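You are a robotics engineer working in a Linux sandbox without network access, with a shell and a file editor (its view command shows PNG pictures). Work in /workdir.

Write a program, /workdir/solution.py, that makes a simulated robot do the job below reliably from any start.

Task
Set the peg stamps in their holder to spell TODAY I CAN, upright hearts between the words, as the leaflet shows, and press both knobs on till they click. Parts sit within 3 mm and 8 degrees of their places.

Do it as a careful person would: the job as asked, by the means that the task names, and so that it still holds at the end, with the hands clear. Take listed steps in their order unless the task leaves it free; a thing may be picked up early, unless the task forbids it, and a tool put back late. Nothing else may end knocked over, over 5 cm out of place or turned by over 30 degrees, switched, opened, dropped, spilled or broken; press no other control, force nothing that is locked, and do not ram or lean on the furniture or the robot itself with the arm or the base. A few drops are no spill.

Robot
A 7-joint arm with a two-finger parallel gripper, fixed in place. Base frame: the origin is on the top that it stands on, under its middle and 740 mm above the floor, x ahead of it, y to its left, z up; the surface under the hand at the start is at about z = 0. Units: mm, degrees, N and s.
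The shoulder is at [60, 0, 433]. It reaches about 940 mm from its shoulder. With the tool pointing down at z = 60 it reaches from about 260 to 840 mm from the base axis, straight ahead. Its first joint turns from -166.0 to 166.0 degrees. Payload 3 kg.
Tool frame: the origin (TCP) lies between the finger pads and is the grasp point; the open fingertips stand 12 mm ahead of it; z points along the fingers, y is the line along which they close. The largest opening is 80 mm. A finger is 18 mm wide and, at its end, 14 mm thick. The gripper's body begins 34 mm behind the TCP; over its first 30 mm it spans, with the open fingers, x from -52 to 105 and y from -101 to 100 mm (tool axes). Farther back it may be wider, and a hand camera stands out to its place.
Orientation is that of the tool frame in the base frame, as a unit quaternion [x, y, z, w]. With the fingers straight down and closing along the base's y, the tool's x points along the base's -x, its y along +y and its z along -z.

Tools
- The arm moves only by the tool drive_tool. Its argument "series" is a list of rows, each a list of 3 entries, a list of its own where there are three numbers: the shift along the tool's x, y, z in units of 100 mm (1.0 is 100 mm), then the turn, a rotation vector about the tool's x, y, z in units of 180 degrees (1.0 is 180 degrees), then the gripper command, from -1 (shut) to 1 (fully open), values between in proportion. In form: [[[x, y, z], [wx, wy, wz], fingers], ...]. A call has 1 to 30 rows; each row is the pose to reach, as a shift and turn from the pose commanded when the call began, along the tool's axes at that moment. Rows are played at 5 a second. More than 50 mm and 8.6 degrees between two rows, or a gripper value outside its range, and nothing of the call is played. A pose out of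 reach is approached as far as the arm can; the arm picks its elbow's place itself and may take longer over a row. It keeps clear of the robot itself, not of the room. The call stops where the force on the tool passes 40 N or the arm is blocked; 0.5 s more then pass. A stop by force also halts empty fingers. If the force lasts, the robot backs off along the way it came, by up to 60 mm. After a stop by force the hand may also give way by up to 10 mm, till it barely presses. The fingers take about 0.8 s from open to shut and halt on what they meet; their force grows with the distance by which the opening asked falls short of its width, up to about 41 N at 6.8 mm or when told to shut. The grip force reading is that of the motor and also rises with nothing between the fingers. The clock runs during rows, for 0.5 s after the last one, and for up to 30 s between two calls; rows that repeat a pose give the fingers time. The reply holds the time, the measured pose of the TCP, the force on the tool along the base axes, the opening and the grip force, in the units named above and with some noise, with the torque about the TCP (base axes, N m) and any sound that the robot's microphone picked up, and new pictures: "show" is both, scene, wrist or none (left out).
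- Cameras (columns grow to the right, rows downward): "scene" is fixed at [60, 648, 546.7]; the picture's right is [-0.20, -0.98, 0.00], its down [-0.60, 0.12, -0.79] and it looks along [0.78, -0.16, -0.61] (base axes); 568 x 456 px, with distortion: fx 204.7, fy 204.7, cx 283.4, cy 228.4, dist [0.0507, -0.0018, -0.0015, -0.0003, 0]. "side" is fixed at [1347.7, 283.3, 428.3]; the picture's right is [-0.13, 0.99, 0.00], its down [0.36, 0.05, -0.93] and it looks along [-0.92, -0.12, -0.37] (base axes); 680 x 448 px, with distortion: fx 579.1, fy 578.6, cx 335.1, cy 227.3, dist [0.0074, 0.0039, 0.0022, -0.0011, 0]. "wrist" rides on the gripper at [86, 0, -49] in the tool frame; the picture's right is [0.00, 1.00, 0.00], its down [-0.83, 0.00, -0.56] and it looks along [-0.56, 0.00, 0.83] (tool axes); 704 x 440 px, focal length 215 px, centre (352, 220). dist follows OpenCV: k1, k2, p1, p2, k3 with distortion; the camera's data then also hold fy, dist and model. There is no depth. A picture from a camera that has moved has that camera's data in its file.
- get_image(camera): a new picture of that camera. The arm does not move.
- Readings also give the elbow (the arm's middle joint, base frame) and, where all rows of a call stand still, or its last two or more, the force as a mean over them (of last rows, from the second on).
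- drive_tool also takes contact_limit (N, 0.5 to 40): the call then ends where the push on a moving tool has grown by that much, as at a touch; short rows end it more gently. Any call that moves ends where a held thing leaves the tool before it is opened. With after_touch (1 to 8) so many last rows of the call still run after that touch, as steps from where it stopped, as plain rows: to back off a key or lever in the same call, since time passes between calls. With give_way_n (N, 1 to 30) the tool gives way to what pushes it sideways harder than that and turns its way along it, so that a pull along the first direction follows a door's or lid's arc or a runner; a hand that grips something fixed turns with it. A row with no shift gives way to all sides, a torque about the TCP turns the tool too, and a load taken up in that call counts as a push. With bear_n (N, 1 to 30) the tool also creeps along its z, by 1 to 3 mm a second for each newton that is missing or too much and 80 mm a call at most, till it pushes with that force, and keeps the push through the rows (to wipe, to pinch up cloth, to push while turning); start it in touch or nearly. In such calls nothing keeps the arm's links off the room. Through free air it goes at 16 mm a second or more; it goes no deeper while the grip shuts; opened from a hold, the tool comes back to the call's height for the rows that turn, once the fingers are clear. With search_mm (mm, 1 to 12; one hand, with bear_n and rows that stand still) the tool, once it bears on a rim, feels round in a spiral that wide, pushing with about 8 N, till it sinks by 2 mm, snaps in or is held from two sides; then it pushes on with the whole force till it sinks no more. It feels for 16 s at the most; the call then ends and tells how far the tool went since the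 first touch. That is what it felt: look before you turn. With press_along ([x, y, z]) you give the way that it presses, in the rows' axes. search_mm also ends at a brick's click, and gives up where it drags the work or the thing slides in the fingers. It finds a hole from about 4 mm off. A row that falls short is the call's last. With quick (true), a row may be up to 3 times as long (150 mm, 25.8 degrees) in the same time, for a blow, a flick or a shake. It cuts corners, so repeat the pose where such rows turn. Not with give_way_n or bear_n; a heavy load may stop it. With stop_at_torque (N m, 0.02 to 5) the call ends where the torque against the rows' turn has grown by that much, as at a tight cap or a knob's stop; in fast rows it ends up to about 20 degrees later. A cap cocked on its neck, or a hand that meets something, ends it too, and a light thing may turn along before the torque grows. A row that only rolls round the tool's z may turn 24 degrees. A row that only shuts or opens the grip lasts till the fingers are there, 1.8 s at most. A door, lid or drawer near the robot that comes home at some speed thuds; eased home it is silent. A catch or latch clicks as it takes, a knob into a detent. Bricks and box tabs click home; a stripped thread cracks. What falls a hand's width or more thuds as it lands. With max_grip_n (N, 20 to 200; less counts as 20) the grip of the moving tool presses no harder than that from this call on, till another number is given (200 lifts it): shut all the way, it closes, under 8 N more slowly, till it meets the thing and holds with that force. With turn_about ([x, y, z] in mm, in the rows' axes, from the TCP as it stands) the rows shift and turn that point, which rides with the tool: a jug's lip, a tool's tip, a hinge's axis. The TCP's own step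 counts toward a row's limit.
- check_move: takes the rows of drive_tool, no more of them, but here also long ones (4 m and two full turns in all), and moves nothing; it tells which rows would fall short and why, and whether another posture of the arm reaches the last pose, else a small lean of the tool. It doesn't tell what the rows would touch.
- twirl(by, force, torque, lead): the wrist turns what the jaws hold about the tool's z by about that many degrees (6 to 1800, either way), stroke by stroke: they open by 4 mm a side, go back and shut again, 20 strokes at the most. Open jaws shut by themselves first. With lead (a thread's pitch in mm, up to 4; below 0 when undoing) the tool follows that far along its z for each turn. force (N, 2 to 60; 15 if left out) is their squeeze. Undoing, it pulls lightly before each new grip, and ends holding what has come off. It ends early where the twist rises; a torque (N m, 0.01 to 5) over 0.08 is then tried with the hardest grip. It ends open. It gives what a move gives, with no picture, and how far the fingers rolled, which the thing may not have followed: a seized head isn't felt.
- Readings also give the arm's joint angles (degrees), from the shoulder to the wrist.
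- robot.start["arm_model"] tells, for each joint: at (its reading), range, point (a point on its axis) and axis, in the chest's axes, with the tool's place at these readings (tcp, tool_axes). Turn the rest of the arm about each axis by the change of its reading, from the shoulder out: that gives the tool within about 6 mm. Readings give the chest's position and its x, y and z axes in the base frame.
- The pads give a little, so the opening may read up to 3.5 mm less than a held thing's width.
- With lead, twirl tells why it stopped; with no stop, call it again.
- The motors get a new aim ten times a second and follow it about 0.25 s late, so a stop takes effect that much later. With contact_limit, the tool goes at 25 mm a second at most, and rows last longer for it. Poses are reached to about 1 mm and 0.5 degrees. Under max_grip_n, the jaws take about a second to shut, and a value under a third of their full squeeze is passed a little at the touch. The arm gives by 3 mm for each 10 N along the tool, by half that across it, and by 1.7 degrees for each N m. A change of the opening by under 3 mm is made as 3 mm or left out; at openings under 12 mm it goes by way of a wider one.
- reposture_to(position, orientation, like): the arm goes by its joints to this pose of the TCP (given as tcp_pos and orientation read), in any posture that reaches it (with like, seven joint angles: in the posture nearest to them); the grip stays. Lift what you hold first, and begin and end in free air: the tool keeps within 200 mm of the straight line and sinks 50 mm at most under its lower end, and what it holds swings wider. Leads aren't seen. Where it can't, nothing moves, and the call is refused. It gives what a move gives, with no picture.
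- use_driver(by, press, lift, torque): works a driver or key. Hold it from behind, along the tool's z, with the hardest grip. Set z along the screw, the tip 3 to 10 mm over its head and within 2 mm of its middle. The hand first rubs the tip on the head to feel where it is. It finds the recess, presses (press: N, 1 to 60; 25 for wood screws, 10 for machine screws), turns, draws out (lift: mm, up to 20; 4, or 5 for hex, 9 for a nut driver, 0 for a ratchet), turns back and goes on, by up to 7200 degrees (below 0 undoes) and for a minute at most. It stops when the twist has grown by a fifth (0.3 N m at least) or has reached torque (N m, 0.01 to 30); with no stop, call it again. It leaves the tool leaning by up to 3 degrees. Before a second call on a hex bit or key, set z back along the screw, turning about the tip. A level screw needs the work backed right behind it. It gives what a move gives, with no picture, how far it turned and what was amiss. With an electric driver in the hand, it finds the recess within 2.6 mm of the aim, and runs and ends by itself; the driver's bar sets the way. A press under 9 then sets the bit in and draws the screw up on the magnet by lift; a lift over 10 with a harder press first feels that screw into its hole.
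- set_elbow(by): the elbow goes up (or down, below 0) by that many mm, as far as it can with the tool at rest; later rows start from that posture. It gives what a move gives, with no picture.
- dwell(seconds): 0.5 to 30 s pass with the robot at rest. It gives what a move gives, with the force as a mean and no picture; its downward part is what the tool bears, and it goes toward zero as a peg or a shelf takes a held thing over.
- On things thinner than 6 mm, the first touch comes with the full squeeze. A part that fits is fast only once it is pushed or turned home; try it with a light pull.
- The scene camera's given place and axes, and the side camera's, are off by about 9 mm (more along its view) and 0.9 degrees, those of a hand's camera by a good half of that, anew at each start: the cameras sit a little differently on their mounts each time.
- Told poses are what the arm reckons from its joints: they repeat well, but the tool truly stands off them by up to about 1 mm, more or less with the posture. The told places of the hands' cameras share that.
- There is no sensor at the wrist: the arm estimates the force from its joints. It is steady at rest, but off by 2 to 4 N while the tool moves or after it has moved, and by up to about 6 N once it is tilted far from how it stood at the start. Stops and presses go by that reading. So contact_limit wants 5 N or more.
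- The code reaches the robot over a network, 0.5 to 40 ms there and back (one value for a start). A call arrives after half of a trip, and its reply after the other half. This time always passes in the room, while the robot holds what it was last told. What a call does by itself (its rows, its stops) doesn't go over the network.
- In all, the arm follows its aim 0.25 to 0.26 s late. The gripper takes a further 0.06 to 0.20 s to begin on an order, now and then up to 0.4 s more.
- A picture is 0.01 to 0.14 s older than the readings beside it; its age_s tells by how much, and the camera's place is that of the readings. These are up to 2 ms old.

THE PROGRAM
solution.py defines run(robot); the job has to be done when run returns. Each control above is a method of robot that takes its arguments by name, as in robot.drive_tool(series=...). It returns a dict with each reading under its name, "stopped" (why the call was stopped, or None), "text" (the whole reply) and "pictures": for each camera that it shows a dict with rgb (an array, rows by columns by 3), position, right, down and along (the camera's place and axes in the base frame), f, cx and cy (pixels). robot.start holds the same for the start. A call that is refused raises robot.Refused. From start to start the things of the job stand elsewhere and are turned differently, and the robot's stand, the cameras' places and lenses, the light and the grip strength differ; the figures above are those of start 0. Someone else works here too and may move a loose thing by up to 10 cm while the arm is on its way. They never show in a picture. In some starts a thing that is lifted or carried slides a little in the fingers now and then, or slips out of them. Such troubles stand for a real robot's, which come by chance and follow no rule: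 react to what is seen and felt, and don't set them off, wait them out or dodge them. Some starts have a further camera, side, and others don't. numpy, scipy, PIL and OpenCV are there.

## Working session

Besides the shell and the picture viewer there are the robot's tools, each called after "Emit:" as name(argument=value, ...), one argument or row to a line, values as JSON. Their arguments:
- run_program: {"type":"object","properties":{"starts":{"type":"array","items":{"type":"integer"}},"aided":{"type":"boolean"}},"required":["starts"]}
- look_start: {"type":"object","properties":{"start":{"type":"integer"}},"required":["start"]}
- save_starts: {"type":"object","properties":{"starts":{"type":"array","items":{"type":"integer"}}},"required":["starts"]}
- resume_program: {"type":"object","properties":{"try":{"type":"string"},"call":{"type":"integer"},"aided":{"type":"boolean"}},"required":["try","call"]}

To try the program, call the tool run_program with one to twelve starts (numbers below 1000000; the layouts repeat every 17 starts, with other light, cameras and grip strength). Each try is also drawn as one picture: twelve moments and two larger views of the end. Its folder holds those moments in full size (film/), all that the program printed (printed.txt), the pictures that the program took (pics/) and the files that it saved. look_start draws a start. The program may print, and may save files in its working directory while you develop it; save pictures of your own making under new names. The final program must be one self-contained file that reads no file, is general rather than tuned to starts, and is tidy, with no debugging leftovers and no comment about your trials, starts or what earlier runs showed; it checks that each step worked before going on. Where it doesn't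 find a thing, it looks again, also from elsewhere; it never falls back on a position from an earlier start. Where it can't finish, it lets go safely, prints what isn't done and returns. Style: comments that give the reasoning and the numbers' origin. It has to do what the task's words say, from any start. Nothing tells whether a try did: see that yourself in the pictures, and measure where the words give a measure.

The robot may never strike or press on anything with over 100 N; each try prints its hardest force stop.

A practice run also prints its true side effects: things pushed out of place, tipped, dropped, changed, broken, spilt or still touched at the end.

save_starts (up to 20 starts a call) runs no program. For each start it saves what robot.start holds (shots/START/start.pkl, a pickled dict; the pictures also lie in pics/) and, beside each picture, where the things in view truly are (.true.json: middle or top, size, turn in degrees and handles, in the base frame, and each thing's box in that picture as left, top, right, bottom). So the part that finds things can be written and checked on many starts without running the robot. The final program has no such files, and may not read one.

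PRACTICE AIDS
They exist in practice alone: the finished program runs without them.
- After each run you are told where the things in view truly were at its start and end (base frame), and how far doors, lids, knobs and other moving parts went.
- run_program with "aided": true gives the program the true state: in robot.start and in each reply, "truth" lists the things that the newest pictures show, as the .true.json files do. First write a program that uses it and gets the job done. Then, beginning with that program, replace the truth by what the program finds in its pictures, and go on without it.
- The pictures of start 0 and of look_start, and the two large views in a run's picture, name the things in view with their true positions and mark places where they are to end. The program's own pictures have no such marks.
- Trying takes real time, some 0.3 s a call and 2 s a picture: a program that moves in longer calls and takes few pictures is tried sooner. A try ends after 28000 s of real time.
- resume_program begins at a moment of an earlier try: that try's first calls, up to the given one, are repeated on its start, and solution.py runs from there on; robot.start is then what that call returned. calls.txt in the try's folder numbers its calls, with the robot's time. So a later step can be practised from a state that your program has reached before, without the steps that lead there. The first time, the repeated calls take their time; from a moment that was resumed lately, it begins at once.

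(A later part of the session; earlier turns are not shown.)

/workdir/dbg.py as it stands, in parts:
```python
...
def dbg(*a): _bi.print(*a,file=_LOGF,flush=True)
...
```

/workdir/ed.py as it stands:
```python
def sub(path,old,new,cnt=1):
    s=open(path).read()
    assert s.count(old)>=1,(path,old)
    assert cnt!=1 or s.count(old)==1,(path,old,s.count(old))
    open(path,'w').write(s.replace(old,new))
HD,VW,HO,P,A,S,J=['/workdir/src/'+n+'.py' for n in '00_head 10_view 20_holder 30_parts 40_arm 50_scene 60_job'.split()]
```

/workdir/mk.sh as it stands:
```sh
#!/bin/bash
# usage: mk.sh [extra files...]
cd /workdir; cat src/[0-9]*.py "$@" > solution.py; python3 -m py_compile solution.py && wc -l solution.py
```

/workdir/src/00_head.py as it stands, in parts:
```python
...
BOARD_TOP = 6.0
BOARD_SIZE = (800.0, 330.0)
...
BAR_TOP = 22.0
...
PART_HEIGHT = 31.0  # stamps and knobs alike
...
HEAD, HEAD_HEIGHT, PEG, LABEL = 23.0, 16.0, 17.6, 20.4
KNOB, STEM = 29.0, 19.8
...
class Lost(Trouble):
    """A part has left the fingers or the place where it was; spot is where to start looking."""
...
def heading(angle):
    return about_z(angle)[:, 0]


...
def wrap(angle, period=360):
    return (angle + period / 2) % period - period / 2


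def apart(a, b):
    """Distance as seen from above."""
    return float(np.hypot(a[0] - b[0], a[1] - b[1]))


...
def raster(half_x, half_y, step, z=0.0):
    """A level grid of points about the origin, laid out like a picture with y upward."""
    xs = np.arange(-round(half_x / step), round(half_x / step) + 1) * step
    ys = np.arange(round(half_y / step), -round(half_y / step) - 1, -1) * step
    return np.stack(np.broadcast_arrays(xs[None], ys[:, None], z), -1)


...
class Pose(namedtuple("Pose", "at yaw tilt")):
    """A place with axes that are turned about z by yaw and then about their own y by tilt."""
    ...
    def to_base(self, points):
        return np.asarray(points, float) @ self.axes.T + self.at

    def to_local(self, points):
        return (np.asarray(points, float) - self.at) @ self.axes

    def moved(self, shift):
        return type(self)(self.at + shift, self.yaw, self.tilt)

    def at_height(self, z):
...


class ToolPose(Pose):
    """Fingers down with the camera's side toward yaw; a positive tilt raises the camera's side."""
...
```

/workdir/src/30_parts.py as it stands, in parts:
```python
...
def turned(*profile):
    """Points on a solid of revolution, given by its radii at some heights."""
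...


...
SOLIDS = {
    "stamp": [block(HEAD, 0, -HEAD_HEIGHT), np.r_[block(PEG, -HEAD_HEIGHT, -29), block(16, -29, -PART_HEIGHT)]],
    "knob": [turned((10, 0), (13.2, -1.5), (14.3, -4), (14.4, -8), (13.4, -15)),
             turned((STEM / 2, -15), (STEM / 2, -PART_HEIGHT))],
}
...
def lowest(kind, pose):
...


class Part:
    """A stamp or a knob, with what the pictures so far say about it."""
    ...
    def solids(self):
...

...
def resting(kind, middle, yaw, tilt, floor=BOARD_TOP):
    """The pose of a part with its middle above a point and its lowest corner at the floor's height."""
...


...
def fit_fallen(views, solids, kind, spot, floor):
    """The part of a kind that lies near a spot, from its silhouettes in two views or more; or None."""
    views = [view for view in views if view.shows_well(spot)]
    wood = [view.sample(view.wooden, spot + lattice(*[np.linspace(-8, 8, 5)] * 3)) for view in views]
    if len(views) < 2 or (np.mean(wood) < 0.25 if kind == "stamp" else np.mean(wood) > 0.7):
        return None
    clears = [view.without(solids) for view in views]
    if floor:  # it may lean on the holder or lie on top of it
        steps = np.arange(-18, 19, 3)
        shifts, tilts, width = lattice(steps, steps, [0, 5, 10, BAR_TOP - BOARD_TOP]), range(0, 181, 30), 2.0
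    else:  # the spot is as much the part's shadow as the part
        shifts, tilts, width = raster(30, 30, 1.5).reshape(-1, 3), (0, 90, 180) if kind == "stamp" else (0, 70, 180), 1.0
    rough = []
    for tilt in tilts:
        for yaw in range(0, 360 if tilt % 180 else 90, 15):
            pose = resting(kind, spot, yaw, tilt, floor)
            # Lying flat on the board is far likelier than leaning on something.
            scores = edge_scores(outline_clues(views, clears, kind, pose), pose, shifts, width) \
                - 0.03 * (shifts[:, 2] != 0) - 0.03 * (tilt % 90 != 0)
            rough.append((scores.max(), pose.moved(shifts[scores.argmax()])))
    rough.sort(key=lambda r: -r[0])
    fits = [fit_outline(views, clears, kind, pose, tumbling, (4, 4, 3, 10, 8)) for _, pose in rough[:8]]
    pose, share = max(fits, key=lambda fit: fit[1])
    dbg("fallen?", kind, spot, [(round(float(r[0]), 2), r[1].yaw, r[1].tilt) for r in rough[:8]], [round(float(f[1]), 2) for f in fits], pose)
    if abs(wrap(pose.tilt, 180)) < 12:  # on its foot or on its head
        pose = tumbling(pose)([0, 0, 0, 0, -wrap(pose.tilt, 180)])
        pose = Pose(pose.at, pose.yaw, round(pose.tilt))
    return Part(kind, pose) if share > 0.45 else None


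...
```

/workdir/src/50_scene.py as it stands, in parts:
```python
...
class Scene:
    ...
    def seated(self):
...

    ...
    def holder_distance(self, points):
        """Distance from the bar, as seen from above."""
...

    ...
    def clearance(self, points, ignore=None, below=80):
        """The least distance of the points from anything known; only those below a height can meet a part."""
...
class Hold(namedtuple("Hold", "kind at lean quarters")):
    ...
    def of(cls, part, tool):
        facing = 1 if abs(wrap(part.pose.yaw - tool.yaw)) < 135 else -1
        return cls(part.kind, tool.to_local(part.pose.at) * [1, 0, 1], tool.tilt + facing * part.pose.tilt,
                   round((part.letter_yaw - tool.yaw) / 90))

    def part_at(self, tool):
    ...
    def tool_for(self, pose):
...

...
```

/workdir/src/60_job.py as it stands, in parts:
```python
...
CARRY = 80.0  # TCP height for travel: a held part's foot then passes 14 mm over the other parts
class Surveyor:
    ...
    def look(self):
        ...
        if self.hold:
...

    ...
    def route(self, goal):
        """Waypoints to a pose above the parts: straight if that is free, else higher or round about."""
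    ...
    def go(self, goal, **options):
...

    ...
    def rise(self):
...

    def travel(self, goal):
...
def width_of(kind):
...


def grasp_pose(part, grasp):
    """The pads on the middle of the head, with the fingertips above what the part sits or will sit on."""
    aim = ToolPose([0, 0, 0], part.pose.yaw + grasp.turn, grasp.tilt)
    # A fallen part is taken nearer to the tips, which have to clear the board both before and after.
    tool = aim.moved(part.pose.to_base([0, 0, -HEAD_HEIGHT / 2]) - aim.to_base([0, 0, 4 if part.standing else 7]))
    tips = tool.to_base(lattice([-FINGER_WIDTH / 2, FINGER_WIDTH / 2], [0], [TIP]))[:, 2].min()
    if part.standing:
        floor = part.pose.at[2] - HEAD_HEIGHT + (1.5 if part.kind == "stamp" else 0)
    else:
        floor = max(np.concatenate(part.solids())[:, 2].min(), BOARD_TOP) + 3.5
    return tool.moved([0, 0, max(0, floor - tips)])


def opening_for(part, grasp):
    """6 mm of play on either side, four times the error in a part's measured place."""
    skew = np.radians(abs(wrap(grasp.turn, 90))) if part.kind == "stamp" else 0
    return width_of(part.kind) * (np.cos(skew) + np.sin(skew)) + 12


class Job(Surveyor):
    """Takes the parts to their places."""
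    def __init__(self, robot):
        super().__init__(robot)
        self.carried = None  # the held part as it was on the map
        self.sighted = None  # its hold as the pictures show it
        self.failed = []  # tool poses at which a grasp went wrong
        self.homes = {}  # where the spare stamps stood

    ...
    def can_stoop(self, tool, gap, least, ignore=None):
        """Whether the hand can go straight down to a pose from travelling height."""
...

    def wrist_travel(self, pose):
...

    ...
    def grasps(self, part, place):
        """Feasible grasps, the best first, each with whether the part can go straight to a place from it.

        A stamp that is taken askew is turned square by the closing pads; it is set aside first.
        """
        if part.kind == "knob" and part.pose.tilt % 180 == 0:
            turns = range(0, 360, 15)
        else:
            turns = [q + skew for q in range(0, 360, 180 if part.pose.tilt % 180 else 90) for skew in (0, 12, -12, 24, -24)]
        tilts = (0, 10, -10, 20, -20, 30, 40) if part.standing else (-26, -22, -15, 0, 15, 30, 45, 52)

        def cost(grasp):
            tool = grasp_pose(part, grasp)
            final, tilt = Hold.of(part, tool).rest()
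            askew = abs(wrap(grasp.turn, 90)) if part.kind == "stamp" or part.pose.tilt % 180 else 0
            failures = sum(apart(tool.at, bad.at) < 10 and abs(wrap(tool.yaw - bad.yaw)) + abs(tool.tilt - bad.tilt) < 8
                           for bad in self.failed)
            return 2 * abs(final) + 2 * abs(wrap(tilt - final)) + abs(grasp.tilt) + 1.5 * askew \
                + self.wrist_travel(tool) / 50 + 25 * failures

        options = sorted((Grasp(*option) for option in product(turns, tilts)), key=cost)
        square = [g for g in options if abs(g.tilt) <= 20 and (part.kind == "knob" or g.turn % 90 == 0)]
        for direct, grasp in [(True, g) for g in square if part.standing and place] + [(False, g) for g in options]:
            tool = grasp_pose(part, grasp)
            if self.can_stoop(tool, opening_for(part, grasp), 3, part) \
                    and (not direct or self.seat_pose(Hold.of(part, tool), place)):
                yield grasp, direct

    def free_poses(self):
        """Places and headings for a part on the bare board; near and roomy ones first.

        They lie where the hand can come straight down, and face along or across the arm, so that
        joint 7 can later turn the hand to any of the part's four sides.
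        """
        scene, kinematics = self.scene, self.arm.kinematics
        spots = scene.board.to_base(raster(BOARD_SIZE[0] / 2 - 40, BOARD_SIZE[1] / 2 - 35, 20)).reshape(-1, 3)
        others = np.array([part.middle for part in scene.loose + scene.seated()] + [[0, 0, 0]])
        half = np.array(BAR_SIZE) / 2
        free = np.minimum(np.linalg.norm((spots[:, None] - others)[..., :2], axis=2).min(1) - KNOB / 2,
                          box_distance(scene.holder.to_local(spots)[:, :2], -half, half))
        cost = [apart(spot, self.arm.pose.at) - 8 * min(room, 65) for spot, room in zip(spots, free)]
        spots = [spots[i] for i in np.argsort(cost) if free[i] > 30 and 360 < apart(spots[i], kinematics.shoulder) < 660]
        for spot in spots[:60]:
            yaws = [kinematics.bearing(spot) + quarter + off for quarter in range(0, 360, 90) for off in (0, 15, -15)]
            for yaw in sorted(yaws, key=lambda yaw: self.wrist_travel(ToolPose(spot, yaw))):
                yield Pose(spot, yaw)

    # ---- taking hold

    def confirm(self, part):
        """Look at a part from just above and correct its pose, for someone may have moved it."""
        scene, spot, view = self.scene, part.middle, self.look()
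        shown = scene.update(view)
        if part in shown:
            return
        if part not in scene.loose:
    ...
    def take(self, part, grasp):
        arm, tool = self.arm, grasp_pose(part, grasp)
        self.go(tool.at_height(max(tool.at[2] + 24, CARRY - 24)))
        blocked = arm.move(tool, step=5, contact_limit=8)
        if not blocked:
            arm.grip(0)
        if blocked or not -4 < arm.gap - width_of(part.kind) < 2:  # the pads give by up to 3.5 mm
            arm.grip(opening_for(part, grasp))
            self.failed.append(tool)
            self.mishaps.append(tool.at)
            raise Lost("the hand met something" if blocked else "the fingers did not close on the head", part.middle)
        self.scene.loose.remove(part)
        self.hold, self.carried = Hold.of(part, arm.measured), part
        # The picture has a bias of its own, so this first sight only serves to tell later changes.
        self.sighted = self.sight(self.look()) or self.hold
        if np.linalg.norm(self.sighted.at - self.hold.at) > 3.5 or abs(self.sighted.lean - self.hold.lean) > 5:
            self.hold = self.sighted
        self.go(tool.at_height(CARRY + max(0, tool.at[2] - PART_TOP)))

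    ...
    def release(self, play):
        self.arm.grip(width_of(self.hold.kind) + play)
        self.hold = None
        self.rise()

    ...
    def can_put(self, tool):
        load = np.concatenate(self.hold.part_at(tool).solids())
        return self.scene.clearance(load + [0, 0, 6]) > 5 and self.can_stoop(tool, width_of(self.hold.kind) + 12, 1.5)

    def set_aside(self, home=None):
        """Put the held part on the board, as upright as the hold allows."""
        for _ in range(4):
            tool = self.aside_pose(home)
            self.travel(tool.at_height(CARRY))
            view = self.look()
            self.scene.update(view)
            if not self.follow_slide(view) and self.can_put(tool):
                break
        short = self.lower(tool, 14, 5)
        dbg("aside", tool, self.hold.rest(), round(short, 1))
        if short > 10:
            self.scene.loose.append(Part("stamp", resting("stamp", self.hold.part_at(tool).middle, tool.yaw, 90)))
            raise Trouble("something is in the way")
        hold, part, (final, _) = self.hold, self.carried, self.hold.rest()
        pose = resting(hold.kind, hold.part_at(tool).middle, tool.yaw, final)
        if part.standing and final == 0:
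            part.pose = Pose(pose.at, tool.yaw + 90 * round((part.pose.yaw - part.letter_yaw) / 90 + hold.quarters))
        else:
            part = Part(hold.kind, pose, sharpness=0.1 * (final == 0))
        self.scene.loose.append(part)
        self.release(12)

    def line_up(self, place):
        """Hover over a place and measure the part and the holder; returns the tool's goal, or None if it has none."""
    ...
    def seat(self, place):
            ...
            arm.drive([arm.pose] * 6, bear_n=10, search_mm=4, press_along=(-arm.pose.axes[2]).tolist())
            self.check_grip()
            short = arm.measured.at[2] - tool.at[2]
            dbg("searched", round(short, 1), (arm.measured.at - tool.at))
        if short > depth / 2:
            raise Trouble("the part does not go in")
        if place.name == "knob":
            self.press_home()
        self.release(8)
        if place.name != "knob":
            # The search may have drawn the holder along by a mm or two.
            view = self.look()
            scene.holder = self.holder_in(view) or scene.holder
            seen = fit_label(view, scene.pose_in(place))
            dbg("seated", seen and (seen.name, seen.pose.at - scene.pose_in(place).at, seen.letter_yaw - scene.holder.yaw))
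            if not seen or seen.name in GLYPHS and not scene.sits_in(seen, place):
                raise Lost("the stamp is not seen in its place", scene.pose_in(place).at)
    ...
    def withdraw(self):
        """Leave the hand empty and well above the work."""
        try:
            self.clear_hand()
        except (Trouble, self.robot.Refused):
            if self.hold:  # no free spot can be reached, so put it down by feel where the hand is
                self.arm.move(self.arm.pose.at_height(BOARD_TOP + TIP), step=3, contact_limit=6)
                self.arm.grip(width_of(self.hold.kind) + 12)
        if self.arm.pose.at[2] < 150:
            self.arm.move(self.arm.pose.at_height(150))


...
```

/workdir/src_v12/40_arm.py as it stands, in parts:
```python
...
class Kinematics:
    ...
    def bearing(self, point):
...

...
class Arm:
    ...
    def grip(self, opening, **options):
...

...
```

```bash
cd /workdir && python3 - <<'E'
from ed import *
sub(P,"    return Part(kind, pose) if share > 0.45 else None","    return Part(kind, pose) if share > (0.45 if floor else 0.55) else None  # the table's grain has edges of its own")
sub(S,'''        facing = 1 if abs(wrap(part.pose.yaw - tool.yaw)) < 135 else -1
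        return cls(part.kind, tool.to_local(part.pose.at) * [1, 0, 1], tool.tilt + facing * part.pose.tilt,
                   round((part.letter_yaw - tool.yaw) / 90))
''','''        """The hold that results when the pads close on a part; they turn it square to themselves."""
        facing = 1 if abs(wrap(part.pose.yaw - tool.yaw)) < 135 else -1
        middle = Pose(part.middle, tool.yaw, facing * part.pose.tilt)
        return cls(part.kind, tool.to_local(middle.to_base([0, 0, PART_HEIGHT / 2])) * [1, 0, 1],
                   tool.tilt + middle.tilt, round((part.letter_yaw - tool.yaw) / 90))
''')
sub(J,'''def grasp_pose(part, grasp):
    """The pads on the middle of the head, with the fingertips above what the part sits or will sit on."""
    aim = ToolPose([0, 0, 0], part.pose.yaw + grasp.turn, grasp.tilt)
    # A fallen part is taken nearer to the tips, which have to clear the board both before and after.
    tool = aim.moved(part.pose.to_base([0, 0, -HEAD_HEIGHT / 2]) - aim.to_base([0, 0, 4 if part.standing else 7]))
''','''def by_ends(part, grasp):
    """Whether a lying part is taken from top to foot. That cannot right it, but gets it out of a corner."""
    return part.pose.tilt % 180 != 0 and abs(wrap(grasp.turn, 180)) > 45


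def grasp_pose(part, grasp):
    """The pads on the middle of the head, with the fingertips above what the part sits or will sit on."""
    aim = ToolPose([0, 0, 0], part.pose.yaw + grasp.turn, grasp.tilt)
    middle = part.middle if by_ends(part, grasp) else part.pose.to_base([0, 0, -HEAD_HEIGHT / 2])
    # A fallen part is taken nearer to the tips, which have to clear the board both before and after.
    tool = aim.moved(middle - aim.to_base([0, 0, 4 if part.standing else 7]))
''')
sub(J,'''        floor = max(np.concatenate(part.solids())[:, 2].min(), BOARD_TOP) + 3.5''','''        floor = max(lowest(part.kind, part.pose), BOARD_TOP) + 3.5''')
sub(J,'''    skew = np.radians(abs(wrap(grasp.turn, 90))) if part.kind == "stamp" else 0
    return width_of(part.kind) * (np.cos(skew) + np.sin(skew)) + 12
''','''    across = part.pose.to_local(part.pose.at + heading(part.pose.yaw + grasp.turn + 90))
    return np.ptp(np.concatenate(SOLIDS[part.kind]) @ across) + 12
''')
sub(J,'''            turns = [q + skew for q in range(0, 360, 180 if part.pose.tilt % 180 else 90) for skew in (0, 12, -12, 24, -24)]
''','''            turns = [quarter + skew for quarter in range(0, 360, 90) for skew in (0, 12, -12, 24, -24, 36, -36)]
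''')
sub(J,'''                + self.wrist_travel(tool) / 50 + 25 * failures
''','''                + self.wrist_travel(tool) / 50 + 25 * failures + 400 * by_ends(part, grasp)
''')
sub(J,'''        if blocked or not -4 < arm.gap - width_of(part.kind) < 2:  # the pads give by up to 3.5 mm
''','''        width = PART_HEIGHT if by_ends(part, grasp) else width_of(part.kind)
        if blocked or not width_of(part.kind) - 4 < arm.gap < width + 2:  # the pads give by up to 3.5 mm
''')
sub(J,"self.arm.grip(width_of(self.hold.kind) + play)","self.arm.grip(self.arm.gap + play)")
sub(J,"self.release(8)","self.release(9)")
sub(J,"self.can_stoop(tool, width_of(self.hold.kind) + 12, 1.5)","self.can_stoop(tool, self.arm.gap + 12, 1.5)")
sub(J,"self.arm.grip(width_of(self.hold.kind) + 12)","self.arm.grip(self.arm.gap + 12)")
s=open(J).read()
a=s.index('    def free_poses'); b=s.index('    # ---- taking hold')
open(J,'w').write(s[:a]+'''    def free_poses(self):
        """Places and headings for a part on the bare board; near and roomy ones first.

        They lie well inside the board, where the hand can come straight down however it is turned.
        They face along or across the arm, so that joint 7 can later reach any of the part's four sides.
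        """
        scene, kinematics = self.scene, self.arm.kinematics
        sweep = turned((106, BOARD_TOP + 60))  # the hand's body as it turns above a part
        others = np.array([part.middle for part in scene.loose + scene.seated()] + [[0, 0, 0]])
        choices = []
        for spot in scene.board.to_base(raster(BOARD_SIZE[0] / 2 - 60, BOARD_SIZE[1] / 2 - 55, 20)).reshape(-1, 3):
            room = min(np.hypot(*(others - spot)[:, :2].T).min() - KNOB / 2, scene.holder_distance(spot))
            if room > 30 and 360 < apart(spot, kinematics.shoulder) < 660:
                hemmed_in = scene.clearance(spot * [1, 1, 0] + sweep, below=0) < 4
                tried = sum(apart(spot, other) < 40 for other in self.spots_used)
                choices.append((apart(spot, self.arm.pose.at) - 8 * min(room, 65) + 600 * hemmed_in + 60 * tried, spot))
        for _, spot in sorted(choices, key=lambda choice: choice[0])[:60]:
            yaws = [kinematics.bearing(spot) + quarter + off for quarter in range(0, 360, 90) for off in (0, 15, -15)]
            for yaw in sorted(yaws, key=lambda yaw: self.wrist_travel(ToolPose(spot, yaw))):
                yield Pose(spot, yaw)

'''+s[b:])
sub(J,'''        self.homes = {}''','''        self.spots_used = []  # where parts have been set aside
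        self.homes = {}''')
sub(J,'''        self.scene.loose.append(part)
        self.release(12)
''','''        self.scene.loose.append(part)
        self.spots_used.append(pose.at)
        self.release(12)
''')
E
./mk.sh dbg.py; grep -n "pose.yaw\b" src/60_job.py | head -30
```

```text
1809 solution.py
47:                before, after = (ToolPose([at[0], at[1], z], pose.yaw, 0) for pose in (start, goal))
79:            if not np.allclose([*pose.at, pose.yaw, pose.tilt], [*self.arm.pose.at, *self.arm.pose[1:]], atol=0.5):
118:        middle = ToolPose([board.at[0], board.at[1], height], self.arm.pose.yaw)
174:        scene, yaw = self.scene, self.arm.pose.yaw
234:    aim = ToolPose([0, 0, 0], part.pose.yaw + grasp.turn, grasp.tilt)
248:    across = part.pose.to_local(part.pose.at + heading(part.pose.yaw + grasp.turn + 90))
282:        tools = [hold.tool_for(Pose(pose.at, pose.yaw + angle)) for angle in turns]
283:        tools.sort(key=lambda tool: self.wrist_travel(tool) + 10 * abs(wrap(tool.yaw - pose.yaw, 180)))
439:            tool = hold.tool_for(resting(hold.kind, pose.at, pose.yaw, tilt))
465:            part.pose = Pose(pose.at, tool.yaw + 90 * round((part.pose.yaw - part.letter_yaw) / 90 + hold.quarters))
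```

```bash
cd /workdir && cat > drop.py <<'E'

# ---- development only: put parts down badly
_take=Job.take; _DONE=set()
_rng=np.random.default_rng(int(abs(hash(str(_bi.open.__name__)))%1)+7)
SCEN={0:(40,-35,50,4),1:(-40,-5,50,6),2:(0,195,-26,25),3:(-110,-190,50,4),4:(60,35,20,25),6:(100,-45,50,30),8:(-60,100,50,20),11:(110,-50,50,20),12:(0,-185,40,10)}
def _t(self,part,grasp):
    _take(self,part,grasp)
    k=len(self.scene.filled)
    if k in _DONE or k not in SCEN or not part.standing: return
    _DONE.add(k); x,y,tilt,h=SCEN[k]; B=self.scene.board; at=B.to_base([x,y,0])
    rng=np.random.default_rng(int(abs(B.at[0]*10))+k)
    floor=BAR_TOP if self.scene.holder_distance(at)<0 else B.floor(at)
    if y>170: B.foot=np.maximum(B.foot,200)
    for yaw in rng.uniform(0,360,60):
        tool=self.hold.tool_for(resting(self.hold.kind,at,yaw,self.hold.lean-tilt,floor+h))
        if self.can_stoop(tool,35,1) and self.route(tool.at_height(CARRY+10)): break
    else: dbg('FORCED none',k); return
    self.travel(tool.at_height(CARRY+10)); self.go(tool)
    self.arm.grip(50); self.hold=None; self.mishaps.append(tool.at)
    self.rise(); v=self.look()
    t=min(v.truth,key=lambda t:apart(t['centre'],at)+1000*('stamp holder' in t['name'] or 'board' in t['name']))
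    dbg('FORCED',k,t['name'],t['centre'],B.to_local(t['centre']).round(),t['yaw'],t['tilt'])
    raise Lost('forced',tool.at)
Job.take=_t
E
./mk.sh dbg.py drop.py
```

```text
1833 solution.py
```

Emit:
run_program(
  starts=[11,14],
  aided=true,
)

```text
start 11: the program ran to its end; ended at 1542 s after 1026 calls; force stops 0; side effects: peg knob0 on the floor; picture: runs/013_start11/film.png
truly, at the start (base frame, mm): stamp holder middle [547.0, 133.0, 19.0], turned 180.0 degrees; letter t stamp middle [297.0, 189.0, 22.0], turned 180.0 degrees; letter o stamp middle [797.0, 117.0, 22.0], turned -176.0 degrees; letter d stamp middle [717.0, 258.0, 22.0], turned -90.0 degrees; letter a stamp middle [227.0, 259.0, 22.0], turned 174.0 degrees; letter y stamp middle [797.0, 257.0, 22.0], turned 180.0 degrees; heart stamp middle [867.0, 187.0, 22.0], turned 0.0 degrees; letter i stamp middle [246.0, 202.0, 22.0], turned -136.0 degrees; heart stamp middle [377.0, 259.0, 22.0], turned 180.0 degrees; letter c stamp middle [797.0, 187.0, 22.0], turned 90.0 degrees; letter a stamp middle [884.0, 125.0, 22.0], turned -85.0 degrees; letter n stamp middle [297.0, 119.0, 22.0], turned 176.0 degrees; holder knob middle [574.0, 246.0, 22.0], turned -169.0 degrees; holder knob middle [487.0, 258.0, 22.0], turned 180.0 degrees; prompt stamp leaflet middle [525.0, -198.0, 133.0], turned 177.0 degrees; stamping board middle [547.0, 168.0, 3.0], turned 180.0 degrees
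truly, at the end (base frame, mm): stamp holder middle [547.0, 133.0, 19.0], turned 180.0 degrees; letter t stamp middle [672.0, 132.0, 23.0], turned 180.0 degrees; letter o stamp middle [647.0, 133.0, 23.0], turned 180.0 degrees; letter d stamp middle [622.0, 133.0, 23.0], turned 180.0 degrees; letter a stamp middle [597.0, 133.0, 23.0], turned 180.0 degrees; letter y stamp middle [572.0, 133.0, 23.0], turned 180.0 degrees; heart stamp middle [497.0, 133.0, 23.0], turned -180.0 degrees; letter i stamp middle [522.0, 133.0, 23.0], turned 0.0 degrees; heart stamp middle [547.0, 133.0, 23.0], turned -180.0 degrees; letter c stamp middle [472.0, 134.0, 23.0], turned 180.0 degrees; letter a stamp middle [447.0, 133.0, 23.0], turned 180.0 degrees; letter n stamp middle [422.0, 134.0, 23.0], turned 179.0 degrees; holder knob middle [742.0, 106.0, -727.0], turned -67.0 degrees; holder knob middle [709.0, 133.0, 38.0], turned -113.0 degrees; letter b stamp middle [867.0, 257.0, 22.0], turned 180.0 degrees; stamping board middle [547.0, 168.0, 3.0], turned 180.0 degrees
Looking again: the stamp is not seen in its place.
Looking again: the part has slipped out of the fingers.
Looking again: forced.
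Looking again: the part has slipped out of the fingers.
Looking again: forced.
Looking again: the fingers did not close on the head.
Looking again: the fingers did not close on the head.
Looking again: the fingers did not close on the head.
Looking again: the fingers did not close on the head.
Looking again: forced.
Looking again: forced.
Taking stock again: no knob is on the map.
Taking stock again: no knob is on the map.
Taking stock again: no knob is on the map.
Taking stock again: no knob is on the map.
Taking stock again: no knob is on the map.
Taking stock again: no knob is on the map.
Taking stock again: no knob is on the map.
Taking stock again: no knob is on the map.
Not done: the knob is not in its place.

start 14: the program ran to its end; ended at 933 s after 678 calls; force stops 0; side effects: none; picture: runs/013_start14/film.png
truly, at the start (base frame, mm): stamp holder middle [483.0, -265.0, 19.0], turned 135.0 degrees; letter t stamp middle [344.0, -50.0, 22.0], turned 135.0 degrees; letter o stamp middle [650.0, -451.0, 22.0], turned 139.0 degrees; letter d stamp middle [691.0, -295.0, 22.0], turned -135.0 degrees; letter a stamp middle [343.0, 49.0, 22.0], turned 129.0 degrees; letter y stamp middle [738.0, -365.0, 22.0], turned 51.0 degrees; heart stamp middle [744.0, -467.0, 22.0], turned 178.0 degrees; letter i stamp middle [300.0, -13.0, 22.0], turned 41.0 degrees; heart stamp middle [436.0, -46.0, 22.0], turned 141.0 degrees; letter c stamp middle [699.0, -402.0, 22.0], turned 45.0 degrees; letter a stamp middle [699.0, -501.0, 22.0], turned 138.0 degrees; letter n stamp middle [294.0, -99.0, 22.0], turned 131.0 degrees; holder knob middle [592.0, -220.0, 22.0], turned 80.0 degrees; holder knob middle [528.0, -134.0, 22.0], turned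 135.0 degrees; stamping board middle [507.0, -240.0, 3.0], turned 135.0 degrees; letter e stamp middle [393.0, 0.0, 22.0], turned 142.0 degrees
truly, at the end (base frame, mm): stamp holder middle [482.0, -265.0, 19.0], turned 135.0 degrees; letter t stamp middle [571.0, -352.0, 23.0], turned 135.0 degrees; letter o stamp middle [554.0, -335.0, 23.0], turned 135.0 degrees; letter d stamp middle [535.0, -318.0, 23.0], turned 136.0 degrees; letter a stamp middle [518.0, -300.0, 23.0], turned 135.0 degrees; letter y stamp middle [499.0, -282.0, 23.0], turned 136.0 degrees; heart stamp middle [446.0, -229.0, 23.0], turned 135.0 degrees; letter i stamp middle [464.0, -247.0, 23.0], turned 135.0 degrees; heart stamp middle [482.0, -264.0, 23.0], turned 136.0 degrees; letter c stamp middle [429.0, -212.0, 23.0], turned 136.0 degrees; letter a stamp middle [410.0, -195.0, 23.0], turned 135.0 degrees; letter n stamp middle [393.0, -176.0, 23.0], turned 136.0 degrees; holder knob middle [555.0, -260.0, 22.0], turned -152.0 degrees; holder knob middle [597.0, -379.0, 38.0], turned 176.0 degrees; stamping board middle [507.0, -240.0, 3.0], turned 135.0 degrees; letter b stamp middle [798.0, -401.0, 22.0], turned 135.0 degrees
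Looking again: forced.
Looking again: forced.
Looking again: forced.
Looking again: forced.
Looking again: the fingers did not close on the head.
Looking again: the fingers did not close on the head.
Looking again: forced.
Looking again: the part has slipped out of the fingers.
Taking stock again: there is no free spot.
Taking stock again: there is no free spot.
Taking stock again: there is no free spot.
Taking stock again: there is no free spot.
Taking stock again: there is no free spot.
Taking stock again: there is no free spot.
Taking stock again: there is no free spot.
Taking stock again: there is no free spot.
Not done: the knob is not in its place.
```

```bash
cd /workdir && cat > lg2.sh <<'E'
#!/bin/bash
grep '^FORCED\|^LOST\|^TROUBLE\|^pick\|^fallen\|^aside\|^searched\|^confirm\|^cal\|^around' /workdir/runs/$1/log.txt | sed 's/np.float64//g; s/Pose(at=array//; s/\([0-9]\.[0-9]\)[0-9]\{3,\}/\1/g; s/\[(0\.[0-9]*, [0-9.]*, [0-9.]*), \((0.[^]]*\)\]/[..]/' | cut -c1-${2:-200}
E
chmod +x lg2.sh; ./lg2.sh 013_start11 | head -120
```

```text
cal [ 4.06 -1.23 -1.53  0.18 -0.15 -0.2 ] ([546.61, 133.69,  22.  ]), yaw=179.9, tilt=0.0) [1.   0.99 1.   1.   0.99 0.99]
pick T ([296.7 , 189.05,  37.  ]), yaw=179.7, tilt=0.0) Grasp(turn=180, tilt=0) True
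FORCED none 0
pick O ([797.21, 118.03,  37.  ]), yaw=183.7, tilt=0.0) Grasp(turn=180, tilt=0) True
FORCED none 1
LOST the stamp is not seen in its place
around [] 16
pick D ([716.91, 258.42,  37.  ]), yaw=179.8, tilt=0.0) Grasp(turn=90, tilt=0) True
FORCED none 2
pick A ([884.28, 125.89,  37.  ]), yaw=185.1, tilt=0.0) Grasp(turn=0, tilt=-20) False
LOST the part has slipped out of the fingers
fallen? stamp [732.74 347.92  17.5 ] [..] [0.66, 0.41, 0.4, 0.45, 0.59, 0.31, 0.44, 0.19] ([750.16, 331.24,  17.69]), yaw=88.8, tilt=86.3)
around [('Y', [797.0, 258.0, 22.0], 180, 0), ('stamp', [750.0, 316.0, 17.0], 89, 86)] 16
pick A ([226.97, 258.91,  37.  ]), yaw=263.8, tilt=0.0) Grasp(turn=270, tilt=0) True
pick Y ([797.29, 258.15,  37.  ]), yaw=179.7, tilt=0.0) Grasp(turn=0, tilt=-10) True
FORCED 4 letter y stamp [508.0, 147.0, 34.0] [40. 23. 28.] 141.0 90
LOST forced
fallen? stamp [511.53 159.53  17.5 ] [..] [0.82, 0.82, 0.83, 0.33, 0.43, 0.42, 0.46, 0.47] ([523.96, 145.95,  33.09]), yaw=-5.1, tilt=89.2)
around [('stamp', [509.0, 147.0, 33.0], -5, 89)] 16
pick stamp ([523.96, 145.95,  33.09]), yaw=-5.1, tilt=89.2) Grasp(turn=180, tilt=0) False
confirm ([524.4 , 146.63,  33.09]), yaw=-3.8, tilt=89.2) 0.68
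aside Tool([515.29,  48.89,  24.52]), yaw=171.3, tilt=0.6) (-90, (-90.0)) -0.5
pick stamp ([523.32,  47.67,  17.5 ]), yaw=171.3, tilt=-90.0) Grasp(turn=180, tilt=-26) False
confirm ([523.69,  47.83,  17.5 ]), yaw=171.8, tilt=-90.0) 0.96
aside Tool([472.78,  50.58,  33.55]), yaw=186.9, tilt=55.9) (0, (7.9)) 0.9
pick stamp ([468.,  50.,  37.]), yaw=186.9, tilt=0.0) Grasp(turn=0, tilt=0) True
pick Y ([470.23,  49.86,  37.  ]), yaw=186.7, tilt=0.0) Grasp(turn=0, tilt=0) True
pick * ([376.11, 260.17,  37.  ]), yaw=178.8, tilt=0.0) Grasp(turn=180, tilt=0) True
pick I ([245.81, 202.1 ,  37.  ]), yaw=223.6, tilt=0.0) Grasp(turn=180, tilt=0) True
LOST the part has slipped out of the fingers
around [('E', [297.0, 259.0, 22.0], 187, 0), ('N', [297.0, 120.0, 22.0], 176, 0), ('I', [330.0, 206.0, 22.0], 223, 0)] 16
pick I ([330.03, 206.03,  37.  ]), yaw=223.2, tilt=0.0) Grasp(turn=0, tilt=0) True
pick * ([866.88, 188.42,  37.  ]), yaw=179.7, tilt=0.0) Grasp(turn=180, tilt=20) True
pick C ([796.94, 188.21,  37.  ]), yaw=180.0, tilt=0.0) Grasp(turn=270, tilt=0) True
FORCED 8 letter c stamp [613.0, 59.0, 18.0] [-65. 111.  12.] 114.0 90
LOST forced
fallen? stamp [693.63 -10.97  17.5 ] [..] [0.3, 0.28, 0.31, 0.31, 0.28, 0.31, 0.28, 0.31] ([735.44, -45.48,  11.88]), yaw=335.6, tilt=97.7)
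fallen? stamp [611.63  57.03  17.5 ] [..] [0.95, 0.95, 0.38, 0.51, 0.39, 0.42, 0.36, 0.4] ([618.63,  45.16,  18.44]), yaw=293.3, tilt=89.1)
around [('stamp', [612.0, 59.0, 18.0], 293, 89)] 16
pick stamp ([618.63,  45.16,  18.44]), yaw=293.3, tilt=89.1) Grasp(turn=0, tilt=-26) False
confirm ([619.25,  45.02,  18.44]), yaw=293.9, tilt=89.1) 0.78
aside Tool([665.2, 233.9,  34. ]), yaw=305.7, tilt=55.9) (0, (7.2)) 1.2
pick stamp ([668., 230.,  37.]), yaw=305.7, tilt=0.0) Grasp(turn=0, tilt=0) True
pick C ([667.25, 231.18,  37.  ]), yaw=305.6, tilt=0.0) Grasp(turn=0, tilt=0) True
pick stamp ([750.16, 331.24,  17.69]), yaw=88.8, tilt=86.3) Grasp(turn=24, tilt=-26) False
confirm ([750.41, 330.75,  17.69]), yaw=90.0, tilt=86.3) 0.71
LOST the fingers did not close on the head
fallen? stamp [732.08 355.17  17.5 ] [..] [0.4, 0.45, 0.29, 0.32, 0.31, 0.27, 0.26, 0.26] ([751.83, 323.59,   3.21]), yaw=9.7, tilt=177.9)
fallen? stamp [748.08 315.17  17.5 ] [..] [0.74, 0.73, 0.74, 0.37, 0.38, 0.27, 0.74, 0.38] ([747.83, 332.85,  18.61]), yaw=100.7, tilt=88.9)
around [('stamp', [751.0, 318.0, 18.0], 101, 89)] 16
pick stamp ([747.83, 332.85,  18.61]), yaw=100.7, tilt=88.9) Grasp(turn=24, tilt=-26) False
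confirm ([746.47, 333.85,  18.61]), yaw=103.1, tilt=88.9) 0.8
LOST the fingers did not close on the head
fallen? stamp [749.16 316.6   17.5 ] [..] [0.68, 0.46, 0.68, 0.67, 0.42, 0.34, 0.32, 0.32] ([747.46, 332.21,  18.09]), yaw=103.8, tilt=91.4)
around [('stamp', [751.0, 317.0, 18.0], 104, 91)] 16
pick stamp ([747.46, 332.21,  18.09]), yaw=103.8, tilt=91.4) Grasp(turn=12, tilt=-26) False
confirm ([746.03, 334.17,  18.09]), yaw=108.0, tilt=91.4) 0.73
LOST the fingers did not close on the head
fallen? stamp [749.07 314.73  17.5 ] [..] [0.77, 0.74, 0.34, 0.71, 0.78, 0.47, 0.42, 0.34] ([747.45, 332.35,  18.72]), yaw=104.3, tilt=88.7)
around [('stamp', [751.0, 317.0, 18.0], 104, 89)] 16
pick stamp ([747.45, 332.35,  18.72]), yaw=104.3, tilt=88.7) Grasp(turn=36, tilt=-26) False
confirm ([744.83, 333.06,  18.72]), yaw=108.8, tilt=88.7) 0.74
LOST the fingers did not close on the head
fallen? stamp [751.75 316.16  17.5 ] [..] [0.71, 0.72, 0.44, 0.34, 0.43, 0.4, 0.47, 0.39] ([746.57, 330.11,  19.04]), yaw=118.8, tilt=87.4)
around [('stamp', [754.0, 317.0, 18.0], 119, 87)] 16
pick stamp ([746.57, 330.11,  19.04]), yaw=118.8, tilt=87.4) Grasp(turn=0, tilt=-22) False
confirm ([746.61, 331.21,  19.04]), yaw=117.0, tilt=87.4) 0.88
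aside Tool([650.26, 285.41,  33.27]), yaw=116.2, tilt=56.0) (0, (9.5)) 2.2
pick stamp ([648., 290.,  37.]), yaw=116.2, tilt=0.0) Grasp(turn=0, tilt=0) True
pick A ([649.88, 286.22,  37.  ]), yaw=116.2, tilt=0.0) Grasp(turn=0, tilt=0) True
pick N ([296.88, 119.07,  37.  ]), yaw=175.8, tilt=0.0) Grasp(turn=0, tilt=0) True
pick knob ([574.14, 246.09,  37.  ]), yaw=10.5, tilt=0.0) Grasp(turn=180, tilt=0) True
FORCED 11 holder knob [453.0, 212.0, 21.0] [ 95. -42.  15.] -98.0 98
LOST forced
fallen? knob [458.12 212.25  17.5 ] [..] [0.86, 0.88, 0.87, 0.6, 0.63, 0.42, 0.86, 0.61] ([466.59, 205.48,  17.99]), yaw=335.3, tilt=97.4)
around [('knob', [487.0, 258.0, 22.0], -2, 0), ('knob', [453.0, 212.0, 20.0], 335, 97)] 16
pick knob ([487.45, 258.34,  37.  ]), yaw=-2.2, tilt=0.0) Grasp(turn=120, tilt=0) True
pick knob ([466.59, 205.48,  17.99]), yaw=335.3, tilt=97.4) Grasp(turn=180, tilt=0) False
confirm ([466.95, 205.45,  17.99]), yaw=336.0, tilt=97.4) 0.86
aside Tool([474.99, 231.79,  26.22]), yaw=194.4, tilt=-6.7) (-90, (-90.0)) -0.3
pick knob ([483.01, 233.85,  20.4 ]), yaw=194.4, tilt=-90.0) Grasp(turn=180, tilt=-26) False
confirm ([485.63, 234.21,  20.4 ]), yaw=194.1, tilt=-90.0) 0.77
aside Tool([505.55, 274.07,  34.14]), yaw=301.0, tilt=56.0) (0, (8.0)) 1.8
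pick knob ([508., 270.,  37.]), yaw=301.0, tilt=0.0) Grasp(turn=0, tilt=0) True
FORCED 12 heart stamp [547.0, 133.0, 23.0] [ 1. 37. 17.] -180.0 0
LOST forced
around [] 15
TROUBLE no knob is on the map
around [] 15
around [] 15
around [] 15
around [] 15
TROUBLE no knob is on the map
around [] 15
around [] 15
around [] 15
around [] 15
TROUBLE no knob is on the map
around [] 15
around [] 15
around [('R', [227.0, 119.0, 22.0], 180, 0)] 15
TROUBLE no knob is on the map
around [] 15
around [] 15
around [] 15
fallen? knob [174.98 111.38  17.5 ] [..] [0.13, 0.13, 0.12, 0.13, 0.13, 0.07, 0.12, 0.13] ([193.69, 111.77,  22.18]), yaw=9.2, tilt=151.4)
fallen? knob [174.98 127.38  17.5 ] [..] [0.14, 0.14, 0.1, 0.12, 0.12, 0.08, 0.14, 0.12] ([181.44,  93.07,  36.68]), yaw=249.8, tilt=84.6)
fallen? knob [ 97.13 201.48  17.5 ] [..] [0.12, 0.11, 0.12, 0.13, 0.13, 0.12, 0.14, 0.13] ([130.56, 218.19,  19.49]), yaw=76.3, tilt=73.1)
fallen? knob [ 81.13 113.48  17.5 ] [..] [0.18, 0.14, 0.13, 0.12, 0.13, 0.13, 0.12, 0.14] ([ 79.37, 105.85,  21.96]), yaw=181.6, tilt=70.7)
fallen? knob [135.09 200.52  17.5 ] [..] [0.15, 0.15, 0.1, 0.09, 0.11, 0.11, 0.11, 0.08] ([144.26, 199.74,  15.8 ]), yaw=0.0, tilt=73.5)
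around [] 15
around [('R', [227.0, 119.0, 22.0], 180, 0)] 15
TROUBLE no knob is on the map
around [] 15
around [] 15
around [] 15
around [] 15
TROUBLE no knob is on the map
around [] 15
around [] 15
```

```bash
cd /workdir && ./lg2.sh 013_start14 | head -120
```

```text
cal [ 1.07 -0.82 -0.82  0.25  0.38 -0.7 ] ([ 482.44, -264.23,   22.  ]), yaw=135.4, tilt=0.0) [1.   0.96 1.   1.   0.97 1.  ]
pick T ([343.23, -49.5 ,  37.  ]), yaw=135.3, tilt=0.0) Grasp(turn=180, tilt=0) True
FORCED 0 letter t stamp [509.0, -196.0, 18.0] [ 29. -32.  12.] -52.0 90
LOST forced
fallen? stamp [ 508.51 -198.58   17.5 ] [..] [0.9, 0.89, 0.47, 0.9, 0.43, 0.92, 0.36, 0.41] ([ 517.73, -208.64,   17.08]), yaw=305.2, tilt=90.8)
around [('knob', [592.0, -219.0, 22.0], 3, 0), ('knob', [527.0, -133.0, 22.0], 1, 0), ('stamp', [509.0, -196.0, 17.0], 305, 91)] 16
pick stamp ([ 517.73, -208.64,   17.08]), yaw=305.2, tilt=90.8) Grasp(turn=0, tilt=-26) False
confirm ([ 518.01, -208.29,   17.08]), yaw=305.1, tilt=90.8) 0.96
aside Tool([ 593.51, -149.33,   33.97]), yaw=253.8, tilt=56.0) (0, (8.8)) 0.3
pick stamp ([ 592.05, -154.36,   37.  ]), yaw=253.8, tilt=0.0) Grasp(turn=0, tilt=0) True
pick T ([ 592.54, -151.33,   37.  ]), yaw=254.1, tilt=0.0) Grasp(turn=0, tilt=0) True
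pick O ([ 649.48, -451.72,   37.  ]), yaw=139.3, tilt=0.0) Grasp(turn=0, tilt=0) True
FORCED none 1
aside Tool([ 618.9 , -295.68,   33.4 ]), yaw=152.1, tilt=-0.1) (0, (0.0)) 1.0
pick O ([ 619.42, -295.96,   37.  ]), yaw=152.1, tilt=0.0) Grasp(turn=0, tilt=0) True
pick D ([ 691.52, -294.73,   37.  ]), yaw=135.2, tilt=0.0) Grasp(turn=90, tilt=0) True
FORCED none 2
pick A ([ 699.43, -501.06,   37.  ]), yaw=138.5, tilt=0.0) Grasp(turn=0, tilt=-20) True
FORCED 3 letter a stamp [718.0, -189.0, 12.0] [-113. -185.    6.] 75.0 90
LOST forced
fallen? stamp [ 747.25 -183.33   17.5 ] [..] [0.35, 0.32, 0.35, 0.28, 0.29, 0.32, 0.3, 0.3] ([ 716.42, -192.45,   -0.17]), yaw=77.9, tilt=180.2)
fallen? stamp [ 713.77 -159.61   17.5 ] [..] [0.31, 0.31, 0.35, 0.36, 0.31, 0.32, 0.25, 0.3] ([ 702.2 , -200.58,   10.59]), yaw=227.2, tilt=87.5)
fallen? stamp [ 725.06 -138.82   17.5 ] [..] [0.26, 0.21, 0.25, 0.26, 0.2, 0.19, 0.11, 0.21] ([ 707.46, -121.91,    0.89]), yaw=44.8, tilt=179.7)
fallen? stamp [ 778.82 -160.03   17.5 ] [..] [0.36, 0.35, 0.31, 0.23, 0.26, 0.18, 0.22, 0.17] ([ 807.19, -189.24,   -5.33]), yaw=45.7, tilt=177.4)
fallen? stamp [ 724.69 -195.38   17.5 ] [..] [0.68, 0.35, 0.66, 0.29, 0.35, 0.31, 0.33, 0.16] ([ 714.01, -203.88,   12.27]), yaw=255.1, tilt=92.6)
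around [('stamp', [718.0, -189.0, 13.0], 255, 93)] 16
pick A ([342.64,  49.23,  37.  ]), yaw=129.6, tilt=0.0) Grasp(turn=180, tilt=0) True
pick Y ([ 738.5 , -364.06,   37.  ]), yaw=141.9, tilt=0.0) Grasp(turn=90, tilt=0) True
FORCED 4 letter y stamp [459.0, -239.0, 34.0] [33. 34. 28.] -19.0 90
LOST forced
fallen? stamp [ 469.   -237.11   17.5 ] [..] [0.8, 0.81, 0.4, 0.51, 0.81, 0.48, 0.33, 0.43] ([ 469.98, -249.95,   32.97]), yaw=315.8, tilt=90.6)
around [('stamp', [459.0, -239.0, 33.0], 316, 91)] 16
pick stamp ([ 469.98, -249.95,   32.97]), yaw=315.8, tilt=90.6) Grasp(turn=180, tilt=0) False
confirm ([ 470.64, -249.68,   32.97]), yaw=317.9, tilt=90.6) 0.76
aside Tool([ 384.94, -285.39,   24.85]), yaw=138.6, tilt=-0.5) (-90, (-90.0)) -0.5
pick stamp ([ 390.75, -290.5 ,   17.5 ]), yaw=138.6, tilt=-90.0) Grasp(turn=192, tilt=-26) False
confirm ([ 390.33, -289.73,   17.5 ]), yaw=139.8, tilt=-90.0) 0.85
aside Tool([ 354.57, -253.53,   38.17]), yaw=154.1, tilt=56.0) (0, (8.9)) -1.5
pick stamp ([ 351. , -251.8,   37. ]), yaw=154.1, tilt=0.0) Grasp(turn=0, tilt=0) True
pick Y ([ 353.44, -252.75,   37.  ]), yaw=151.8, tilt=0.0) Grasp(turn=0, tilt=0) True
pick * ([435.31, -46.04,  37.  ]), yaw=140.8, tilt=0.0) Grasp(turn=0, tilt=0) True
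pick I ([299.21, -13.04,  37.  ]), yaw=130.4, tilt=0.0) Grasp(turn=90, tilt=10) True
FORCED 6 letter i stamp [477.0, -122.0, 18.0] [104. -61.  12.] 57.0 90
LOST forced
fallen? stamp [ 478.75 -119.8    17.5 ] [..] [0.88, 0.88, 0.46, 0.87, 0.4, 0.41, 0.36, 0.37] ([ 485.42, -109.  ,   17.59]), yaw=57.9, tilt=89.5)
around [('knob', [528.0, -133.0, 22.0], -3, 0), ('stamp', [477.0, -122.0, 17.0], 58, 90)] 16
pick stamp ([ 485.42, -109.  ,   17.59]), yaw=57.9, tilt=89.5) Grasp(turn=156, tilt=0) False
confirm ([ 485.23, -109.25,   17.59]), yaw=56.4, tilt=89.5) 0.8
LOST the fingers did not close on the head
fallen? stamp [ 476.88 -121.26   17.5 ] [(1.0, 60.0, 90.0), (0.95, 45.0, 90.0), (0.8, 45.0, 120.0), (0.77, 60.0, 60.0), (0.77, 60.0, 120.0), (0.75, 45.0, 60.0), (0.75, 210.0, 90.0), (0.75, 225.0, 90.0
around [('knob', [528.0, -133.0, 22.0], -3, 0), ('stamp', [476.0, -122.0, 18.0], 55, 91)] 16
pick stamp ([ 485.24, -109.05,   17.18]), yaw=55.4, tilt=91.2) Grasp(turn=156, tilt=15) False
confirm ([ 486.05, -109.58,   17.18]), yaw=54.1, tilt=91.2) 0.66
LOST the fingers did not close on the head
fallen? stamp [ 479.33 -121.87   17.5 ] [..] [0.82, 0.84, 0.39, 0.71, 0.8, 0.52, 0.72, 0.38] ([ 485.51, -109.77,   17.21]), yaw=54.4, tilt=91.5)
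around [('knob', [528.0, -133.0, 22.0], 5, 0), ('stamp', [476.0, -122.0, 18.0], 54, 92)] 16
pick stamp ([ 485.51, -109.77,   17.21]), yaw=54.4, tilt=91.5) Grasp(turn=156, tilt=-15) False
confirm ([ 485.34, -110.63,   17.21]), yaw=51.8, tilt=91.5) 0.75
aside Tool([456.13, -96.78,  23.82]), yaw=181.0, tilt=-16.3) (-90, (-90.0)) -0.1
pick stamp ([466.5 , -96.59,  17.5 ]), yaw=181.0, tilt=-90.0) Grasp(turn=180, tilt=-26) False
confirm ([470.34, -96.  ,  17.5 ]), yaw=179.0, tilt=-90.0) 0.9
aside Tool([467.49, -49.57,  33.68]), yaw=247.3, tilt=56.0) (0, (7.9)) 0.5
pick stamp ([465.41, -54.54,  37.  ]), yaw=247.3, tilt=0.0) Grasp(turn=0, tilt=0) True
pick I ([465.9 , -51.86,  37.  ]), yaw=246.4, tilt=0.0) Grasp(turn=0, tilt=0) True
searched -0.1 [-1.75  0.01 -0.1 ]
pick * ([ 743.84, -466.17,   37.  ]), yaw=178.0, tilt=0.0) Grasp(turn=-12, tilt=-20) False
aside Tool([ 659.97, -253.51,   37.39]), yaw=172.1, tilt=-23.2) (0, (0.0)) -0.3
pick * ([ 662.12, -253.81,   37.  ]), yaw=172.1, tilt=0.0) Grasp(turn=0, tilt=0) True
pick C ([ 699.43, -401.21,   37.  ]), yaw=135.4, tilt=0.0) Grasp(turn=270, tilt=0) True
FORCED 8 letter c stamp [485.0, -360.0, 18.0] [-71. 101.  12.] 133.0 90
LOST forced
fallen? stamp [ 487.54 -361.     17.5 ] [..] [0.84, 0.85, 0.85, 0.83, 0.5, 0.27, 0.86, 0.47] ([ 495.35, -371.08,   17.77]), yaw=312.3, tilt=89.1)
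around [('stamp', [485.0, -360.0, 18.0], 312, 89)] 16
pick stamp ([ 495.35, -371.08,   17.77]), yaw=312.3, tilt=89.1) Grasp(turn=0, tilt=-26) False
confirm ([ 495.59, -370.97,   17.77]), yaw=312.1, tilt=89.1) 0.93
aside Tool([ 661.44, -258.74,   34.13]), yaw=82.1, tilt=55.9) (0, (7.1)) 0.8
pick stamp ([ 662.12, -253.81,   37.  ]), yaw=82.1, tilt=0.0) Grasp(turn=0, tilt=0) True
pick C ([ 661.6 , -255.72,   37.  ]), yaw=82.7, tilt=0.0) Grasp(turn=0, tilt=0) True
pick stamp ([ 714.01, -203.88,   12.27]), yaw=255.1, tilt=92.6) Grasp(turn=0, tilt=-26) False
confirm ([ 714.27, -203.88,   12.27]), yaw=255.5, tilt=92.6) 0.7
aside Tool([ 654.97, -288.  ,   36.52]), yaw=228.2, tilt=56.0) (0, (6.6)) -0.8
pick stamp ([ 647.71, -296.14,   37.  ]), yaw=228.2, tilt=0.0) Grasp(turn=0, tilt=0) True
pick A ([ 649.72, -293.73,   37.  ]), yaw=227.6, tilt=0.0) Grasp(turn=0, tilt=0) True
pick N ([294.5 , -99.68,  37.  ]), yaw=131.2, tilt=0.0) Grasp(turn=180, tilt=0) True
pick knob ([ 591.36, -218.96,   37.  ]), yaw=-8.2, tilt=0.0) Grasp(turn=330, tilt=0) True
LOST the part has slipped out of the fingers
fallen? knob [ 552.13 -256.62   17.5 ] [..] [0.85, 0.85, 0.84, 0.85, 0.85, 0.86, 0.6, 0.63] ([ 554.67, -258.9 ,    5.9 ]), yaw=71.8, tilt=179.4)
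around [('knob', [527.0, -133.0, 22.0], -6, 0), ('knob', [555.0, -259.0, 21.0], 72, 180)] 16
pick knob ([ 527.48, -133.08,   37.  ]), yaw=-6.0, tilt=0.0) Grasp(turn=270, tilt=0) True
pick knob ([ 554.62, -259.04,    5.9 ]), yaw=71.8, tilt=180.0) Grasp(turn=165, tilt=-26) False
confirm ([ 554.78, -258.65,    5.9 ]), yaw=71.6, tilt=180.0) 0.9
TROUBLE there is no free spot
TROUBLE there is no free spot
TROUBLE there is no free spot
TROUBLE there is no free spot
TROUBLE there is no free spot
TROUBLE there is no free spot
TROUBLE there is no free spot
TROUBLE there is no free spot
```

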